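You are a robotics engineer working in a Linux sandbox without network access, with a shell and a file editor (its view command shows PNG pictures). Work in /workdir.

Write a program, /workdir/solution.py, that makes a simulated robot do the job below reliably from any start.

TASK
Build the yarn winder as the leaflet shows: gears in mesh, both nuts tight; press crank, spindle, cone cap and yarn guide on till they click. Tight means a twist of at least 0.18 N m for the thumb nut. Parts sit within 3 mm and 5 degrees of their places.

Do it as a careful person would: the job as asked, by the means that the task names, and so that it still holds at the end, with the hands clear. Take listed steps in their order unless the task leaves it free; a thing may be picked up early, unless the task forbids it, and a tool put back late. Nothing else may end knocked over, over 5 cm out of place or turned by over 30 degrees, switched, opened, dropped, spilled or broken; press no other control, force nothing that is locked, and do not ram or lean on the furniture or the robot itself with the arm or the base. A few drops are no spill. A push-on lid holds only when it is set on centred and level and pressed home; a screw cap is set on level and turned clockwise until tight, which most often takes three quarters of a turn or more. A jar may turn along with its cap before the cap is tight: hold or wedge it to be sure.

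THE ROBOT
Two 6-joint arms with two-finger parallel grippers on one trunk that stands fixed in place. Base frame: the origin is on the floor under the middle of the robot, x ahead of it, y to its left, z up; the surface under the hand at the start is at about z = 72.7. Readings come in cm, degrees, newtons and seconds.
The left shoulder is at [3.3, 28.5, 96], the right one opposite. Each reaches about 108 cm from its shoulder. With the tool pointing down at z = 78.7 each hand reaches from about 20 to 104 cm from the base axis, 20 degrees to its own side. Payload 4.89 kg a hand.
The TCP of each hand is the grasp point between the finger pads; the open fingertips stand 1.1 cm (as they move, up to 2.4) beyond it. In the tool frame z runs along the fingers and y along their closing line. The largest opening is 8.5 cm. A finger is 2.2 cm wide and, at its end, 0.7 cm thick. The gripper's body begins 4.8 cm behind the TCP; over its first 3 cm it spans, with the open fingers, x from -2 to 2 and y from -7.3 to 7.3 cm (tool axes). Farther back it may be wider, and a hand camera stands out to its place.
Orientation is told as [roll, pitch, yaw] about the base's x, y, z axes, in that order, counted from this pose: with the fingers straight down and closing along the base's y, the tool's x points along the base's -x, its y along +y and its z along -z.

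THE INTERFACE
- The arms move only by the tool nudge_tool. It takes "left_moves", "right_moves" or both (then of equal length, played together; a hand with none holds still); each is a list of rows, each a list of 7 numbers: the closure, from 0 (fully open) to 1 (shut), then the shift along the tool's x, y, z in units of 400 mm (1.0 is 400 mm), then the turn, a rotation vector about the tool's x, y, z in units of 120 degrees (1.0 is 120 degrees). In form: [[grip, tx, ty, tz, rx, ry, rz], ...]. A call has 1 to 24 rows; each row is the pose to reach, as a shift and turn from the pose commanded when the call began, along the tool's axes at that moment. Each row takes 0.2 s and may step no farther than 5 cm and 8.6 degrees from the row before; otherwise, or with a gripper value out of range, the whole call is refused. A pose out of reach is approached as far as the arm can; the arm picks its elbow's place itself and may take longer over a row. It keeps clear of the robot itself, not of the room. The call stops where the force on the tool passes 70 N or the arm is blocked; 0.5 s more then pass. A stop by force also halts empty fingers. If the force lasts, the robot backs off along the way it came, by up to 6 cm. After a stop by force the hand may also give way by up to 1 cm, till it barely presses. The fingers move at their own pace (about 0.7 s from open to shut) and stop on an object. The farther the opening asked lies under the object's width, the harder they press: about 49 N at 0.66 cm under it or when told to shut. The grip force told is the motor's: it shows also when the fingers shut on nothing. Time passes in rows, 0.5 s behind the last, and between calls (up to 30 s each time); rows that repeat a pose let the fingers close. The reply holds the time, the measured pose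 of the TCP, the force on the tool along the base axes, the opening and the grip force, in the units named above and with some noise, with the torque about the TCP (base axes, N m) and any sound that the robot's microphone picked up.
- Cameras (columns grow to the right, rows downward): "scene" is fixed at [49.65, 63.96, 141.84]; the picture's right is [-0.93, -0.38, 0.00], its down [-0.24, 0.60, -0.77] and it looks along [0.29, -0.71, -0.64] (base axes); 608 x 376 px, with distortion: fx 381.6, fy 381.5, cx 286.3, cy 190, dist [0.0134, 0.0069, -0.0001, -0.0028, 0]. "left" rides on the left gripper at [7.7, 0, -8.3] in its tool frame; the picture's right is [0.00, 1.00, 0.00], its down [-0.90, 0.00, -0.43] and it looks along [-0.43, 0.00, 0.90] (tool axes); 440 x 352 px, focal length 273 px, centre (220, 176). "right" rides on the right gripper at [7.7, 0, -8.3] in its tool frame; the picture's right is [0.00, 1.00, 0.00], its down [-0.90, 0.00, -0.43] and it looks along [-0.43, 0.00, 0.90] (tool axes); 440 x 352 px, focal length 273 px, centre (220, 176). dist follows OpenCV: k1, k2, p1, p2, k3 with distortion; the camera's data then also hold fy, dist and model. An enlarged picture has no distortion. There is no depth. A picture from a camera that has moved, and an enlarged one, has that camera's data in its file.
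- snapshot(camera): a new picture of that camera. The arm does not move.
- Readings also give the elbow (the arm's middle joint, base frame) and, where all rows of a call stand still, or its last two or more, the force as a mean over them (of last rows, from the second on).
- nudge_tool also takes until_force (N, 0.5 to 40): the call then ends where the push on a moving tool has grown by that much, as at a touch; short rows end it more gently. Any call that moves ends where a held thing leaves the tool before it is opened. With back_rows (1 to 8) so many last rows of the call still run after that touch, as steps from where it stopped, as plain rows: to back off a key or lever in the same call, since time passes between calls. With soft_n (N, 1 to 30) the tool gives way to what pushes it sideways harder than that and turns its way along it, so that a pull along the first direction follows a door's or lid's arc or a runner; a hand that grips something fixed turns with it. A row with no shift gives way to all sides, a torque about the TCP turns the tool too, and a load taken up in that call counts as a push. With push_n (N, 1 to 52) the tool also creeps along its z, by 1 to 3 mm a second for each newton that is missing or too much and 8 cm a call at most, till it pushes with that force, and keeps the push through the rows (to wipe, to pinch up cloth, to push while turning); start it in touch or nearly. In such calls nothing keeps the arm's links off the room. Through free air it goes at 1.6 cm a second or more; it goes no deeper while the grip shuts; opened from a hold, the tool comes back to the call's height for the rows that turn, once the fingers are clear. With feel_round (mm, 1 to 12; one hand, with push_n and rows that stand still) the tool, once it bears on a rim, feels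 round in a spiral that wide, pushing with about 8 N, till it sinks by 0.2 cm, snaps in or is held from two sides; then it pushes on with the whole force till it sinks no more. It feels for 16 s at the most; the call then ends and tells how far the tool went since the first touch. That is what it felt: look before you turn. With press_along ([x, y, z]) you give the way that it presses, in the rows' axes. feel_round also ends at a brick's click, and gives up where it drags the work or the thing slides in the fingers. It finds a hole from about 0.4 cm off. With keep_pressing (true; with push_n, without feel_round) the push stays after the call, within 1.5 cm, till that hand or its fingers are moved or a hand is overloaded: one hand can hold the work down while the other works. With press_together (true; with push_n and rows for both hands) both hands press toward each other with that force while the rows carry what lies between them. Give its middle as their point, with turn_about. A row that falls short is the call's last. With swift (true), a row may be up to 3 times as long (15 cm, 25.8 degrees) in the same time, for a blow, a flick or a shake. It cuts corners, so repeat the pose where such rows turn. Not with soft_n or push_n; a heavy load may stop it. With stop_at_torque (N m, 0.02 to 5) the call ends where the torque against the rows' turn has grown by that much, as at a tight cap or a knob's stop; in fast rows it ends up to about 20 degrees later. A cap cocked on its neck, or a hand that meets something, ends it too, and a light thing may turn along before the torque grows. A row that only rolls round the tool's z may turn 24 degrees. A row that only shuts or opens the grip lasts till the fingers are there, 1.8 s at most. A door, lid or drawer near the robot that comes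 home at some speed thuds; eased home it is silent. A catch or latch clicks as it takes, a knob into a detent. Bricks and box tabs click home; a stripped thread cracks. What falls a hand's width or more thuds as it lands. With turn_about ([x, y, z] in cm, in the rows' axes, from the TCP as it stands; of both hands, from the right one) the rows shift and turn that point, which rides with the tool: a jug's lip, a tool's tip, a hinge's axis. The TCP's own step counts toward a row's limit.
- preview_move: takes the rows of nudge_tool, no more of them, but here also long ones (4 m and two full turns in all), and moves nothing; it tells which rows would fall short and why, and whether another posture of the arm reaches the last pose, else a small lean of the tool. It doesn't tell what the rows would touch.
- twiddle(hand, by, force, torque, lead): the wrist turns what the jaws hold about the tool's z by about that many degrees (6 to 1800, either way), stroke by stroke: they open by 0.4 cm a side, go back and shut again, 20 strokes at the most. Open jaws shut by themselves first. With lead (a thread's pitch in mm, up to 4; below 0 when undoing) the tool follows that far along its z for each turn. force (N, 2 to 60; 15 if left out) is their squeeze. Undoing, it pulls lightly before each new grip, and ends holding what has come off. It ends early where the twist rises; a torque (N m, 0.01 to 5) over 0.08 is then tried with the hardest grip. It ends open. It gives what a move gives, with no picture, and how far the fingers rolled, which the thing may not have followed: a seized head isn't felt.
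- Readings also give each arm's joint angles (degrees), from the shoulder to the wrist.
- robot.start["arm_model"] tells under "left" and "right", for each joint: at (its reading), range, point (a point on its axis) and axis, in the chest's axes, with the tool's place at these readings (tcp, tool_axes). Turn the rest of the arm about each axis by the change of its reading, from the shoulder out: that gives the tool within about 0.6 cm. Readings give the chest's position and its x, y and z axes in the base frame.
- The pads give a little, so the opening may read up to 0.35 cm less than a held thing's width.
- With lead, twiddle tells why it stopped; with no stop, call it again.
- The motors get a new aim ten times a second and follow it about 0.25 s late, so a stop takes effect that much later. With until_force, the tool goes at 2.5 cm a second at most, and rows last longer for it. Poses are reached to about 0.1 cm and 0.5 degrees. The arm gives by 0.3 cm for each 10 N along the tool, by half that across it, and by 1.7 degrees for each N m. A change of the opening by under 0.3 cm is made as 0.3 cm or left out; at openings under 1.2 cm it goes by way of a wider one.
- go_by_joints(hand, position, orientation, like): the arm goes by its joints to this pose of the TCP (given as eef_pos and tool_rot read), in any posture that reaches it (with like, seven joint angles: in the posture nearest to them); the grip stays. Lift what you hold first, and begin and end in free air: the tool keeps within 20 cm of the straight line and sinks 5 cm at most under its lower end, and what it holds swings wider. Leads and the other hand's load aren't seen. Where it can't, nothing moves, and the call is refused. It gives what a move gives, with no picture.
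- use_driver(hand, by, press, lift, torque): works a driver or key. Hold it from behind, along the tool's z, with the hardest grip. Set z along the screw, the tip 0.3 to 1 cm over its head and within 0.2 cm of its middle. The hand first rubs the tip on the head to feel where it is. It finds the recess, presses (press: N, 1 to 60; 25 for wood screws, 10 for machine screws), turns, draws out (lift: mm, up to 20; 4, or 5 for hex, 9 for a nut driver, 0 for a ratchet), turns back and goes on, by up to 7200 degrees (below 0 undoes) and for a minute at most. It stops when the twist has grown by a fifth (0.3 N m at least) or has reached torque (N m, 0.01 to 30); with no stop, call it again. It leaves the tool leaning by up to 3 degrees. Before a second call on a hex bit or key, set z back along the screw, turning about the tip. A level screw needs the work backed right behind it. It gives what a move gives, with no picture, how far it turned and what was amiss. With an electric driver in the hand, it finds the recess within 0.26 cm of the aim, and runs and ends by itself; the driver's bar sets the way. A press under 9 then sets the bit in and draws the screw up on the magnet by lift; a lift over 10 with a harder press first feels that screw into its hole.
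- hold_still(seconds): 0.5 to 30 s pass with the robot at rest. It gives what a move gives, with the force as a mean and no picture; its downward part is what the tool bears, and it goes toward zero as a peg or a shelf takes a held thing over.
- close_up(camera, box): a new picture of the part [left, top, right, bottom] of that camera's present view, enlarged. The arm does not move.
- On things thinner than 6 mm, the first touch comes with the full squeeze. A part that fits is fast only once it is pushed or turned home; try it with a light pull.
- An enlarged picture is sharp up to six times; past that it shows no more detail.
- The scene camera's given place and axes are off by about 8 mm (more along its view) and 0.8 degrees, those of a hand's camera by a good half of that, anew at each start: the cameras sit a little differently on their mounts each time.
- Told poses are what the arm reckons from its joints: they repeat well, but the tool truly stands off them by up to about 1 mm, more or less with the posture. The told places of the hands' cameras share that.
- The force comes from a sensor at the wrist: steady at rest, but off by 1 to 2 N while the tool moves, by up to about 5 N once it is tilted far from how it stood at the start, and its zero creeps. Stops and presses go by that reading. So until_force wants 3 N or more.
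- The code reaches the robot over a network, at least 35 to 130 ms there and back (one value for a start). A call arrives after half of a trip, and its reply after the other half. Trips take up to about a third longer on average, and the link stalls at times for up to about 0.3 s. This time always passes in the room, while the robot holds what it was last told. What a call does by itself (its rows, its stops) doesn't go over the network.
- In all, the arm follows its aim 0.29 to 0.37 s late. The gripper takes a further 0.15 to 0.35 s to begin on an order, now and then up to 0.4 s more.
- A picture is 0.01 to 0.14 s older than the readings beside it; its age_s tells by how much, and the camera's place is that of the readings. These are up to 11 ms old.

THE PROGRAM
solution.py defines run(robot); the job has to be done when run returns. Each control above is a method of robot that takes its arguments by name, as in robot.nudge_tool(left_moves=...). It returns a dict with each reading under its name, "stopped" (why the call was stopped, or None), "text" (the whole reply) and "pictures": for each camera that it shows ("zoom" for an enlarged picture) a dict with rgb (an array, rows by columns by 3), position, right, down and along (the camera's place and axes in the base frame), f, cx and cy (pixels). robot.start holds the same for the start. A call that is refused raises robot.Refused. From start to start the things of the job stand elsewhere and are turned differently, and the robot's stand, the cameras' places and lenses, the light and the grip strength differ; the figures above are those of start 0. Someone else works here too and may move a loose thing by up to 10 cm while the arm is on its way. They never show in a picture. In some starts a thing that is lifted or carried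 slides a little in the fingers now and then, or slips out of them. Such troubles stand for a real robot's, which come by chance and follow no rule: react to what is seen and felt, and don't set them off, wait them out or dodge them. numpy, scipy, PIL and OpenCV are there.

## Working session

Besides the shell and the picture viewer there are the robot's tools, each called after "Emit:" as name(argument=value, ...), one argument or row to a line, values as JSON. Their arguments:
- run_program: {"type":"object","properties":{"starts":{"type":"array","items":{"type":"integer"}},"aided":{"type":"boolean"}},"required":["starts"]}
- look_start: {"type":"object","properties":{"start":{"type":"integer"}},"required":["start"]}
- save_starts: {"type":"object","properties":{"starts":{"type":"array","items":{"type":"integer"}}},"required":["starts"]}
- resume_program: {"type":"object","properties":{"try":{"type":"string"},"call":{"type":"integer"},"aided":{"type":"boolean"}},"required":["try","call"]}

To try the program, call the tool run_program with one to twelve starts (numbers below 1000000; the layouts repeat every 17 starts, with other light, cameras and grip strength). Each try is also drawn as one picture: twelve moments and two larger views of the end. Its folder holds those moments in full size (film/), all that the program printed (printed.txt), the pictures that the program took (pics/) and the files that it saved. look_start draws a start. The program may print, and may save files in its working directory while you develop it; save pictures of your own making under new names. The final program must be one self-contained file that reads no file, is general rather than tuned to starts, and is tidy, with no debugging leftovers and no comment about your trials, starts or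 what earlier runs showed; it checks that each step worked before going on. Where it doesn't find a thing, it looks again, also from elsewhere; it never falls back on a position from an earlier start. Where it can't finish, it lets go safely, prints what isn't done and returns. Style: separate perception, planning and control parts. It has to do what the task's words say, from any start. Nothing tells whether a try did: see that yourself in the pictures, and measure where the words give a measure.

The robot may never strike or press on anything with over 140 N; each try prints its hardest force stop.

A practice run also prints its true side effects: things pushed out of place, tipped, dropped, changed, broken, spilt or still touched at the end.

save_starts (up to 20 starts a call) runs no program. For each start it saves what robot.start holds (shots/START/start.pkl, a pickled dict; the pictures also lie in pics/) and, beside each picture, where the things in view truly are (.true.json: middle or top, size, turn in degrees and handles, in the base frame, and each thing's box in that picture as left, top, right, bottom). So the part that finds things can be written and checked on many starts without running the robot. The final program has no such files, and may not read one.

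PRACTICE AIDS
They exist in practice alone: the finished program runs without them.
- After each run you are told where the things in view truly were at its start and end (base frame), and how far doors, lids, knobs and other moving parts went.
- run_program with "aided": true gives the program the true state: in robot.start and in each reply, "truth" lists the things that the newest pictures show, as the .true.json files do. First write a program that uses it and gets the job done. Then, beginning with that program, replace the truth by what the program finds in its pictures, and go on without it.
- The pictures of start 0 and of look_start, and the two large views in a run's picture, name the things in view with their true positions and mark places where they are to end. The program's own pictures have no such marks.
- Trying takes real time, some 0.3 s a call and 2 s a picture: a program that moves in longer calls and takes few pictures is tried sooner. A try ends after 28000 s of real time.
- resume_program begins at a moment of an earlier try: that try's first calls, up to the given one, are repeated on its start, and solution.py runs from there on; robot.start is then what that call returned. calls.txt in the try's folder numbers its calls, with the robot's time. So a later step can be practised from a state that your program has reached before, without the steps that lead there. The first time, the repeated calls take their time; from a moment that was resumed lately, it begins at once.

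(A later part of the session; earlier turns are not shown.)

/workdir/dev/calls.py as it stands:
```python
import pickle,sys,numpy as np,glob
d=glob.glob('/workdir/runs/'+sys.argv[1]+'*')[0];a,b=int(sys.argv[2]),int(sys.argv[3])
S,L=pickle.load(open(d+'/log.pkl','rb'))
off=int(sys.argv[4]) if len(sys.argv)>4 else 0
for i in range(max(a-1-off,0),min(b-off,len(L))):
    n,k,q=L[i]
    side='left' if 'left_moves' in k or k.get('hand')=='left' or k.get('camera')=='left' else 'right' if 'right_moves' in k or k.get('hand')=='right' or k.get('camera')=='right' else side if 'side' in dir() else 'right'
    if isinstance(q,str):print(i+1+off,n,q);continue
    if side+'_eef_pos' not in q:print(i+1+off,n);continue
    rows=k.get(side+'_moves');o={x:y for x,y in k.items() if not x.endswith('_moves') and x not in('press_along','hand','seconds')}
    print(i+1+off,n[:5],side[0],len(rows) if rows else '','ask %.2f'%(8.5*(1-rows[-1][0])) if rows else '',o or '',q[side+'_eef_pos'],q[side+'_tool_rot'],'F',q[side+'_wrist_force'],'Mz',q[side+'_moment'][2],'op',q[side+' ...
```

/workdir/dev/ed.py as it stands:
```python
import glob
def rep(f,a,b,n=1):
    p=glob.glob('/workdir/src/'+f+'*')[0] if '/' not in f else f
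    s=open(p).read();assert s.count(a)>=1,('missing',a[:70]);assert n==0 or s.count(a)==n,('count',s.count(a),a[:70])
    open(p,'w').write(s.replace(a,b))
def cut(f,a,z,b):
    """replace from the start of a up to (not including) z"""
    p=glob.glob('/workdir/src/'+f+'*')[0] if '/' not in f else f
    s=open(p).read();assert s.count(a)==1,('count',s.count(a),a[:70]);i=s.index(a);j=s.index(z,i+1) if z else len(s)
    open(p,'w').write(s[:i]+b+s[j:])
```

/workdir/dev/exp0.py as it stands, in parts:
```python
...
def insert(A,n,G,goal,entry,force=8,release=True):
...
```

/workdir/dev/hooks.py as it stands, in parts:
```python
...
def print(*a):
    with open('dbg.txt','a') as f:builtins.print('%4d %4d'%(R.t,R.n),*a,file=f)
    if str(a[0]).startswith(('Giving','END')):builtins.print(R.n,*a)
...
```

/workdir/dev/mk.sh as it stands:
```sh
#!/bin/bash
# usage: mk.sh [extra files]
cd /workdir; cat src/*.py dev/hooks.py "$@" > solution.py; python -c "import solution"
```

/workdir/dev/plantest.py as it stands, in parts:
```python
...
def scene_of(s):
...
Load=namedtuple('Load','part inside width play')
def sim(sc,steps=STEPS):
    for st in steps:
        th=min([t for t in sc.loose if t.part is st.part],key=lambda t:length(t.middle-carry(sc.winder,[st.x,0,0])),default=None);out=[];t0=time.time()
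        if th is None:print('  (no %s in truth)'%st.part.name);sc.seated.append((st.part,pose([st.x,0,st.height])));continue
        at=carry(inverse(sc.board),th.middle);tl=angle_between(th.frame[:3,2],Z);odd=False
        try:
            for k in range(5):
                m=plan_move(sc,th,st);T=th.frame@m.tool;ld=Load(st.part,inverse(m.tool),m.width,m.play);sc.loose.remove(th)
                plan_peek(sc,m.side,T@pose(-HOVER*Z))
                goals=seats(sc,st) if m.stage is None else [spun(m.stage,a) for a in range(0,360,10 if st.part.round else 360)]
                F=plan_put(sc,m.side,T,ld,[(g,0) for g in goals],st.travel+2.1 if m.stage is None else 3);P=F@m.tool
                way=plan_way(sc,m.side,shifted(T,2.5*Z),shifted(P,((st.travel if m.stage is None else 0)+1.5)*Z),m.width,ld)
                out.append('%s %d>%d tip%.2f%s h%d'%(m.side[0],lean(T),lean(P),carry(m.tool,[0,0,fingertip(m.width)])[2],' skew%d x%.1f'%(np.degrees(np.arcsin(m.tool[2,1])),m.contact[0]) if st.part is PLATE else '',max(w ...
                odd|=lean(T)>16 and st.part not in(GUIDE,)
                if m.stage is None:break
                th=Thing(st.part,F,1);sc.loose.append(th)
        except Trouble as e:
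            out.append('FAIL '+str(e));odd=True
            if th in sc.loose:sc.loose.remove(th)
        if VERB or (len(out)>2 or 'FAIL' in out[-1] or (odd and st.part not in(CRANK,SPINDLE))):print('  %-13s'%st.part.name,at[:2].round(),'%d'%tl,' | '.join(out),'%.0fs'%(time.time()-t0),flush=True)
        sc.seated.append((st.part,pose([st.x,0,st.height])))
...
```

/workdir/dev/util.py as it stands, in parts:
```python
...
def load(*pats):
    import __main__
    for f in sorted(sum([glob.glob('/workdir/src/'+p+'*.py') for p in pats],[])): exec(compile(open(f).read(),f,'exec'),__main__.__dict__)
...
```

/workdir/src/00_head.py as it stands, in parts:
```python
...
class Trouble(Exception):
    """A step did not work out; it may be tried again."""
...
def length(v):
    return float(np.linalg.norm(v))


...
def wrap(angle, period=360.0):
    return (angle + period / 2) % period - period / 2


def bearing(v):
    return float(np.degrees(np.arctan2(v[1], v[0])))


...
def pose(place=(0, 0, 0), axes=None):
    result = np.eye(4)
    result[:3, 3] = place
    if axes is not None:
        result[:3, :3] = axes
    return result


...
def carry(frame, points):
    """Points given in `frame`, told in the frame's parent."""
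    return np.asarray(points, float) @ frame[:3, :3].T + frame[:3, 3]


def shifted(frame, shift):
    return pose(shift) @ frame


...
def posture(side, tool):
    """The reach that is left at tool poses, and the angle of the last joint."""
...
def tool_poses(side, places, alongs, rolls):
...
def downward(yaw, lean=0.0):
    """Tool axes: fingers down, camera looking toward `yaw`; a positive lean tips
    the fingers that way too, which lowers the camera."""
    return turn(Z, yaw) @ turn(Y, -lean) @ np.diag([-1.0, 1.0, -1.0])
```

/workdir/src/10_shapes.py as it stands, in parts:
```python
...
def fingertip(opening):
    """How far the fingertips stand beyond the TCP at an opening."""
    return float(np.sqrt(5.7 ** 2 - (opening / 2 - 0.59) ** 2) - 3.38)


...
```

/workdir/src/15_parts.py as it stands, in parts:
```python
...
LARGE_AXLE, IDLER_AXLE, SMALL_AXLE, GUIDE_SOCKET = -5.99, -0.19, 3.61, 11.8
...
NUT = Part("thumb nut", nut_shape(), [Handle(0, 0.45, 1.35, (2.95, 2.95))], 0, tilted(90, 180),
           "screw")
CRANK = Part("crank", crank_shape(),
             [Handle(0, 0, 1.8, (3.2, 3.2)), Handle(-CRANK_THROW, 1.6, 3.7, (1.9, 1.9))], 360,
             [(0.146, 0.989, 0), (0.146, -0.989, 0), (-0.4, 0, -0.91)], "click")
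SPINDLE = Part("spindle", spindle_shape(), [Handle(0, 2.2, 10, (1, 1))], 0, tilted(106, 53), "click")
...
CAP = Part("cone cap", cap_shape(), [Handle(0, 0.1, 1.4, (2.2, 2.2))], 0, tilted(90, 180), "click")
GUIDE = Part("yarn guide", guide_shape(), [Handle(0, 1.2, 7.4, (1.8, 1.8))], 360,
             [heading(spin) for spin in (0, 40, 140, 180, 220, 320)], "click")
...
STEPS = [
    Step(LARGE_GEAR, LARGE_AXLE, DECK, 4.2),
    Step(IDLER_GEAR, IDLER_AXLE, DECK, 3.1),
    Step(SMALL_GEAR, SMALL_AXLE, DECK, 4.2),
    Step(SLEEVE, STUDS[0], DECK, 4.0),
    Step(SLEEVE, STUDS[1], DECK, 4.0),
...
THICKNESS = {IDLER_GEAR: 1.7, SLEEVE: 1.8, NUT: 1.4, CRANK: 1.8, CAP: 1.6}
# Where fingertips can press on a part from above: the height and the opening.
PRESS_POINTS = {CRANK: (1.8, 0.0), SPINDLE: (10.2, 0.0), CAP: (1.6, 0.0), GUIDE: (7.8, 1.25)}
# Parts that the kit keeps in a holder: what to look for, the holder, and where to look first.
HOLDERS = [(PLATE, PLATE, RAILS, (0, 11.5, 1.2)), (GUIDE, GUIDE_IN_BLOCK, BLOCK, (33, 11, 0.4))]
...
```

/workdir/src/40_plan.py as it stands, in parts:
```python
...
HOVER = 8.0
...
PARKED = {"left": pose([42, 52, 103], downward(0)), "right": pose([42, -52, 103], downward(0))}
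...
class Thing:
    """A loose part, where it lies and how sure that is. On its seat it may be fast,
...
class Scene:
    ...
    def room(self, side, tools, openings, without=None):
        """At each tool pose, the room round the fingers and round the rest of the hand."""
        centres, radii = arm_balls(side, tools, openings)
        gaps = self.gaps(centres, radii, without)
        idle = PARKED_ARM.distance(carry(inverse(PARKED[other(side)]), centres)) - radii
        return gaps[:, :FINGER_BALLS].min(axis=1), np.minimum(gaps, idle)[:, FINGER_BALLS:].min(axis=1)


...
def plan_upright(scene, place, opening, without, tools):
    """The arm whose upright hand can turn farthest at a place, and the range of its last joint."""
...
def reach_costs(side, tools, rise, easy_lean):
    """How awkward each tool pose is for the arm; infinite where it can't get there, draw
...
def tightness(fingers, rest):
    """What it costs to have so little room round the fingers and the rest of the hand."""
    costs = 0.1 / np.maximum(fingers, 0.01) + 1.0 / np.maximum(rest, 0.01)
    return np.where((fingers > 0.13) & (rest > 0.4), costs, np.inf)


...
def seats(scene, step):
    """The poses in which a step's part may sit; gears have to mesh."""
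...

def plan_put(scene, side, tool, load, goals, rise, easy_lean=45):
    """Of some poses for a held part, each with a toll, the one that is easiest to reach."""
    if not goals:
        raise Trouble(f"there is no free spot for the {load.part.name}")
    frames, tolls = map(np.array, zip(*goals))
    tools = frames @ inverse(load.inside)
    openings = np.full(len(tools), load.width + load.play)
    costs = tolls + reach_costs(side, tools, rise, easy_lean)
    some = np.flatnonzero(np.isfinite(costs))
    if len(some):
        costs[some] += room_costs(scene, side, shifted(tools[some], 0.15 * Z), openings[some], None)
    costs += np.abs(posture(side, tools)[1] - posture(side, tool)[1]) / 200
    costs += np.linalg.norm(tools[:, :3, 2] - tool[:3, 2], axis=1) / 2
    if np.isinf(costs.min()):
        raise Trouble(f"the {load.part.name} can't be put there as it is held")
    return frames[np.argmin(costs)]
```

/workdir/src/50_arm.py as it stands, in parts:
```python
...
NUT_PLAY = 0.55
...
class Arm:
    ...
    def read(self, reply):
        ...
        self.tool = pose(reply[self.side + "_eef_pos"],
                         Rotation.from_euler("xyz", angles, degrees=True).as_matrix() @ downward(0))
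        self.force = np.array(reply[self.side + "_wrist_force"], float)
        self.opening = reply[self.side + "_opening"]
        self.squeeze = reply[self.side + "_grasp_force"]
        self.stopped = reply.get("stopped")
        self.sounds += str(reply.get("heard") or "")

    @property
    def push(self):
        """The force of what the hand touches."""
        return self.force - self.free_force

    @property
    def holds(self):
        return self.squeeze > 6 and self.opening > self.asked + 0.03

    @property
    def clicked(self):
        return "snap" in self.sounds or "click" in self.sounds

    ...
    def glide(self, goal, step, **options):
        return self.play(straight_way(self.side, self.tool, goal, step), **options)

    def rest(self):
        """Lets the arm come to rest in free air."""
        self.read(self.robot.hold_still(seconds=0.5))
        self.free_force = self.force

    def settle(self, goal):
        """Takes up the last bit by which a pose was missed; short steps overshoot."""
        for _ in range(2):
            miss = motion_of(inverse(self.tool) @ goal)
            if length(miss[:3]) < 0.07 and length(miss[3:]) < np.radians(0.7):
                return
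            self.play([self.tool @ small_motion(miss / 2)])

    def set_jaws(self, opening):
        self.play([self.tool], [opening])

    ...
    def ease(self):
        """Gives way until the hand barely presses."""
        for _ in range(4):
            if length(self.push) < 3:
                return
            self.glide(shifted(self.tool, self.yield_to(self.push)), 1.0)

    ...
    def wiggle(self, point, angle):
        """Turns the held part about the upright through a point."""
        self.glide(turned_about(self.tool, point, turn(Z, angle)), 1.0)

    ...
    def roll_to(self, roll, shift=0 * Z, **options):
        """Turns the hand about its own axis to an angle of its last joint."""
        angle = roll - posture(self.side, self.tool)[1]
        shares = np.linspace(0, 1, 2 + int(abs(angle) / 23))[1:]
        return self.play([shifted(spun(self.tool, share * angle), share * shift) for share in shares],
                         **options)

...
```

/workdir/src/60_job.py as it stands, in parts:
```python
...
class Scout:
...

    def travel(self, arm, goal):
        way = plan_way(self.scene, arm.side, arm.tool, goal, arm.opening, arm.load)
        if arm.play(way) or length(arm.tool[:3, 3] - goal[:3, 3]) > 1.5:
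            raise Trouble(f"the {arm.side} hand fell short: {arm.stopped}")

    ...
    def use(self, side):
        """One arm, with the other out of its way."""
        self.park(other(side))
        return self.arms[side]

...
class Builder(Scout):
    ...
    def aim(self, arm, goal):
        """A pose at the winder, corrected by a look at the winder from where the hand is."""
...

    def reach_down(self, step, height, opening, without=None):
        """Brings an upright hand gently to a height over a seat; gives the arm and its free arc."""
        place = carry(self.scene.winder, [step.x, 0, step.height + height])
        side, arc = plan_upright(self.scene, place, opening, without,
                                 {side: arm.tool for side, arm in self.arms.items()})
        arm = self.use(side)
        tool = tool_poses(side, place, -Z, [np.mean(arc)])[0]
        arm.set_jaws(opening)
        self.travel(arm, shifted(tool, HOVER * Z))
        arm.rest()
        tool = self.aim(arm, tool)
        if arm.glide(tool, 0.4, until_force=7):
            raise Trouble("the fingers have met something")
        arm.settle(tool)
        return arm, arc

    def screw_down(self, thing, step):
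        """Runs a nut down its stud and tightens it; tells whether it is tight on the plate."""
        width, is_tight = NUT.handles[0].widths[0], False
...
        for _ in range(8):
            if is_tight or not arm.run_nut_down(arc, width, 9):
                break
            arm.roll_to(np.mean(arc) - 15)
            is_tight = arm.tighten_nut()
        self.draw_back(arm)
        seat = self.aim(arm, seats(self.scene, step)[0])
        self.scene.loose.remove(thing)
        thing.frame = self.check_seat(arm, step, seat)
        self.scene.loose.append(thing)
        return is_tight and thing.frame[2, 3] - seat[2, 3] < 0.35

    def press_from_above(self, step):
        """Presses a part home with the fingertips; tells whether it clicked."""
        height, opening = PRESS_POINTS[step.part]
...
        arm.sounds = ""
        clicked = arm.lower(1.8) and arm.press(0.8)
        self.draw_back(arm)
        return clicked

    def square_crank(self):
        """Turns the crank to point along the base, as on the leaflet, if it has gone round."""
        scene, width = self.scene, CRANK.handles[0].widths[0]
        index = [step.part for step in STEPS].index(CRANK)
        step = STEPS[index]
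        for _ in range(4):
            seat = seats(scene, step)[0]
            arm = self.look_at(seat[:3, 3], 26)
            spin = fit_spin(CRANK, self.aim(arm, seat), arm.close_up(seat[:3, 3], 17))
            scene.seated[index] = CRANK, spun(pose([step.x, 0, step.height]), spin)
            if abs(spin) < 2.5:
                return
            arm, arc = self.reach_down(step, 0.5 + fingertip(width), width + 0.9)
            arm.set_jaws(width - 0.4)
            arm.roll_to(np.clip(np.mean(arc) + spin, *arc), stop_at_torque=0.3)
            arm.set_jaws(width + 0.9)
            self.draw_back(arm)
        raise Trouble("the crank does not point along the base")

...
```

```bash
cd /workdir && cat > /tmp/e.py <<'E'
import sys;sys.path.insert(0,'dev')
from ed import *
rep('40','''def plan_put(''','''def plan_touch(scene, point, opening, tools):
    """The arm and tool pose that bring the fingertips to a point, as upright as can be."""
    touching = np.array([pose(point, downward(yaw, lean)) @ pose(-fingertip(opening) * Z)
                         for yaw in range(0, 360, 10) for lean in (0, -6, 6, -12, 12, -28, 28)])
    options = []
    for side, tool in tools.items():
        costs = reach_costs(side, touching, 0, 12) + tightness(*scene.room(side, touching, opening))
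        options.append((costs.min() + length(tool[:3, 3] - point) / 100, side, np.argmin(costs)))
    cost, side, best = min(options)
    if np.isinf(cost):
        raise Trouble("there is no room for the hand")
    return side, touching[best]


def plan_put(''')
cut('60','    def reach_down(','    def screw_down(','''    def reach_down(self, side, tool, opening):
        """Brings an empty hand gently to a pose at the winder, and gives that arm."""
        arm = self.use(side)
        arm.set_jaws(opening)
        self.travel(arm, tool @ pose(-HOVER * Z))
        arm.rest()
        tool = self.aim(arm, tool)
        if arm.glide(tool, 0.4, until_force=7):
            raise Trouble("the fingers have met something")
        arm.settle(tool)
        return arm

''')
rep('60','''        arm, arc = self.reach_down(step, 0.45 + fingertip(width), width + NUT_PLAY, thing)
''','''        place = carry(seats(self.scene, step)[0], (0.45 + fingertip(width)) * Z)
        side, arc = plan_upright(self.scene, place, width + NUT_PLAY, thing, self.tools)
        arm = self.reach_down(side, tool_poses(side, place, -Z, [np.mean(arc)])[0], width + NUT_PLAY)
''')
rep('60','''        arm, _ = self.reach_down(step, height + fingertip(opening) + 1, opening)
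''','''        point = carry(seats(self.scene, step)[0], (height + 1) * Z)
        arm = self.reach_down(*plan_touch(self.scene, point, opening, self.tools), opening)
''')
rep('60','''            arm, arc = self.reach_down(step, 0.5 + fingertip(width), width + 0.9)
            arm.set_jaws(width - 0.4)
            arm.roll_to(np.clip(np.mean(arc) + spin, *arc), stop_at_torque=0.3)
''','''            side, tool = plan_touch(scene, carry(seat, 1.15 * Z), width + 0.9, self.tools)
            arm = self.reach_down(side, tool, width + 0.9)
            arm.set_jaws(width - 0.4)
            arm.wiggle(seat[:3, 3], np.clip(-spin, -25, 25))
''')
rep('60','''        for _ in range(4):
            seat = seats''','''        for _ in range(9):
            seat = seats''')
rep('60','''    def travel(self''','''    @property
    def tools(self):
        return {side: arm.tool for side, arm in self.arms.items()}

    def travel(self''')
E
python /tmp/e.py; dev/mk.sh; cat > /tmp/t.py <<'E'
src=open('dev/plantest.py').read();exec(src[:src.index('def sim(')])
def f(*a):
    try:r=plan_touch(*a);return '%s %d y%d'%(r[0][0],lean(r[1]),wrap(bearing(r[1][:3,1]),180))
    except Trouble:return 'NONE'
for s in (0,2,3,9,11,16):
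    sc=scene_of(s);o=[]
    for i,st in enumerate(STEPS):
        th=[t for t in sc.loose if t.part is st.part]
        if th:sc.loose.remove(th[0])
        F=sc.winder@pose([st.x,0,st.height])
        if st.part is NUT:
            P=carry(F,(.45+fingertip(2.95))*Z);r=plan_upright(sc,P,3.5,None,PARKED);o.append('%s %d..%d spare %.1f'%(r[0][0],*r[1],posture(r[0],tool_poses(r[0],P+8*Z,-Z,[0]))[0][0]))
        if st.part in PRESS_POINTS:
            h,op=PRESS_POINTS[st.part];sc.loose.append(Thing(st.part,shifted(F,.2*Z),1))
            o.append(f(sc,carry(F,(h+1)*Z),op,PARKED));sc.loose.pop()
        sc.seated.append((st.part,pose([st.x,0,st.height])))
    o.append(f(sc,carry(sc.winder,[LARGE_AXLE,0,7.95]),4.1,PARKED))
    print(s,sc.winder[:3,3].round(),o)
E
python /tmp/t.py; python - <<'E'
import pickle,glob
for f in sorted(glob.glob('/workdir/shots/*/start.pkl'),key=lambda f:int(f.split('/')[-2])):
    s=int(f.split('/')[-2])
    if s%17 in(9,16,0):
        import json
        for g in glob.glob('/workdir/shots/%d/pics/*.true.json'%s):
            T=json.load(open(g));T=T if isinstance(T,list) else T['things']
            b=[t['centre'] for t in T if t['name']=='winder base']
            if b:print(s,s%17,b);break
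E
```

```text
0 [76. -7. 74.] ['l -156..156 spare 10.6', 'r -140..-12 spare 15.8', 'r 0 y-70', 'r 0 y-80', 'r 0 y-80', 'NONE', 'l 0 y0']
2 [ 81. -30.  75.] ['r -156..156 spare 8.8', 'r -148..-20 spare 16.6', 'r 0 y-90', 'r 0 y-90', 'r 0 y-90', 'NONE', 'r 0 y-10']
3 [79. 23. 75.] ['l -156..156 spare 19.0', 'l 8..136 spare 11.6', 'l 0 y-80', 'l 0 y80', 'l 0 y80', 'l 6 y-80', 'l 0 y9']
9 [86. -4. 74.] ['l -156..156 spare 2.3', 'r -140..-12 spare 5.5', 'l 6 y80', 'r 6 y-80', 'r 6 y-80', 'NONE', 'l 6 y0']
11 [70. -1. 73.] ['l -156..156 spare 20.1', 'r -140..-12 spare 18.7', 'l 0 y70', 'r 0 y-70', 'r 0 y-70', 'NONE', 'l 0 y9']
16 [83. -9. 74.] ['l -156..156 spare 4.8', 'r -148..-16 spare 9.6', 'r 0 y-70', 'r 0 y-80', 'r 0 y-80', 'NONE', 'l 0 y0']
0 0 [[76.0, -6.8, 76.9]]
16 16 [[82.7, -8.5, 77.0]]
```

```bash
cd /workdir && python dev/calls.py 016_start8 643 656 | cut -c1-170; sed -i 's/for lean in (0, -6, 6, -12, 12, -28, 28)/for lean in (0, -6, 6, -12, 12, -36, 36)/' src/40_plan.py; python /tmp/t.py | cut -c70-
```

```text
643 close_up
644 nudge r 21 ask 1.20 {'until_force': 7} [75.1, -20.28, 85.22] [0.0, 0.1, 6.7] F [-0.4, 0.4, -0.4] Mz 0.02 op 1.16 0.1   
645 nudge r 1 ask 1.20  [75.16, -20.11, 85.22] [0.0, 0.1, 7.2] F [0.1, 0.1, -1.1] Mz 0.02 op 1.16 0.0   
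646 nudge r 1 ask 1.20  [75.13, -20.13, 85.33] [0.0, 0.1, 7.2] F [-0.3, 0.4, -1.3] Mz 0.0 op 1.16 0.0   
647 nudge r 9 ask 1.20 {'until_force': 7} [75.18, -20.19, 84.13] [0.0, 0.1, 7.2] F [0.6, 0.3, -0.3] Mz 0.02 op 1.22 1.6 ): the force on the tool changed by as much as was
648 nudge r 1 ask 1.20  [75.19, -20.2, 84.1] [0.0, 0.0, 7.2] F [0.6, 0.9, 4.0] Mz 0.0 op 1.22 1.7   
649 nudge r 1 ask 1.20  [75.17, -20.25, 84.07] [0.0, -0.1, 7.2] F [0.7, 0.9, 7.7] Mz 0.02 op 1.29 3.4   
650 nudge r 1 ask 1.20  [75.22, -20.12, 84.02] [0.0, -0.2, 7.2] F [0.4, -0.1, 11.7] Mz 0.01 op 1.33 4.7   
651 nudge r 1 ask 1.20  [75.27, -20.14, 83.97] [-0.1, -0.7, 7.0] F [0.3, 0.2, 14.2] Mz 0.02 op 1.36 17.3   
652 nudge r 1 ask 1.20  [75.18, -20.24, 83.86] [-0.1, -0.6, 7.0] F [-3.7, -1.7, 20.5] Mz 0.01 op 1.36 16.8  snap 
653 nudge r 1 ask 1.20  [75.13, -20.2, 84.36] [0.0, -0.4, 6.9] F [3.4, -3.0, -2.7] Mz -0.02 op 0.44 20.7 ): the held thing left the tool; the commanded pose is now the  
654 nudge r 1 ask 1.20  [75.15, -20.24, 83.97] [0.0, -0.3, 6.8] F [0.9, 1.5, -0.3] Mz 0.01 op 1.29 2.1 ): the held thing left the tool; the commanded pose is now the  
655 nudge r 7 ask 1.20  [75.17, -20.25, 91.99] [-0.1, -0.4, 6.9] F [-0.5, 0.5, -1.1] Mz 0.0 op 1.19 0.0   
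656 hold_ r    [75.17, -20.25, 91.96] [-0.1, -0.3, 6.9] F [-0.1, 0.6, -1.2] Mz 0.0 op 1.19 0.1   
'r 0 y-70', 'r 0 y-80', 'r 0 y-80', 'NONE', 'l 0 y0']
, 'r 0 y-90', 'r 0 y-90', 'r 0 y-90', 'NONE', 'r 0 y-10']
0 y-80', 'l 0 y80', 'l 0 y80', 'l 6 y-80', 'l 0 y9']
 6 y80', 'r 6 y-80', 'r 6 y-80', 'NONE', 'l 6 y0']
 'l 0 y70', 'r 0 y-70', 'r 0 y-70', 'NONE', 'l 0 y9']
r 0 y-70', 'r 0 y-80', 'r 0 y-80', 'NONE', 'l 0 y0']
```

```bash
cd /workdir && cat > /tmp/e.py <<'E'
import sys;sys.path.insert(0,'dev')
from ed import *
rep('40','(0, -6, 6, -12, 12, -36, 36)','range(-12, 13, 4)')
cut('15','# Where fingertips can press','# Parts that the kit','''# The height at which fingertips can press on a part from above.
TOPS = {CRANK: 1.8, SPINDLE: 10.2, CAP: 1.6, GUIDE: 13.5}
''')
rep('60','''        height, opening = PRESS_POINTS[step.part]
        point = carry(seats(self.scene, step)[0], (height + 1) * Z)
        arm = self.reach_down(*plan_touch(self.scene, point, opening, self.tools), opening)
''','''        point = carry(seats(self.scene, step)[0], (TOPS[step.part] + 1) * Z)
        arm = self.reach_down(*plan_touch(self.scene, point, 0, self.tools), 0)
''')
E
python /tmp/e.py; dev/mk.sh; sed -i 's/if st.part in PRESS_POINTS/if st.part in TOPS/; s/h,op=PRESS_POINTS\[st.part\]/h,op=TOPS[st.part],0/' /tmp/t.py; python /tmp/t.py | cut -c70-
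```

```text
'r 0 y-70', 'r 0 y-80', 'r 0 y-80', 'r 0 y-80', 'l 0 y0']
, 'r 0 y-90', 'r 0 y-90', 'r 0 y-90', 'r 0 y80', 'r 0 y-10']
0 y-80', 'l 0 y80', 'l 0 y80', 'l 0 y80', 'l 0 y9']
 4 y80', 'r 4 y-80', 'r 4 y-80', 'r 0 y-80', 'l 4 y0']
 'l 0 y70', 'r 0 y-70', 'r 0 y-70', 'r 0 y-80', 'l 0 y9']
r 0 y-70', 'r 0 y-80', 'r 0 y-80', 'r 0 y-80', 'l 0 y0']
```

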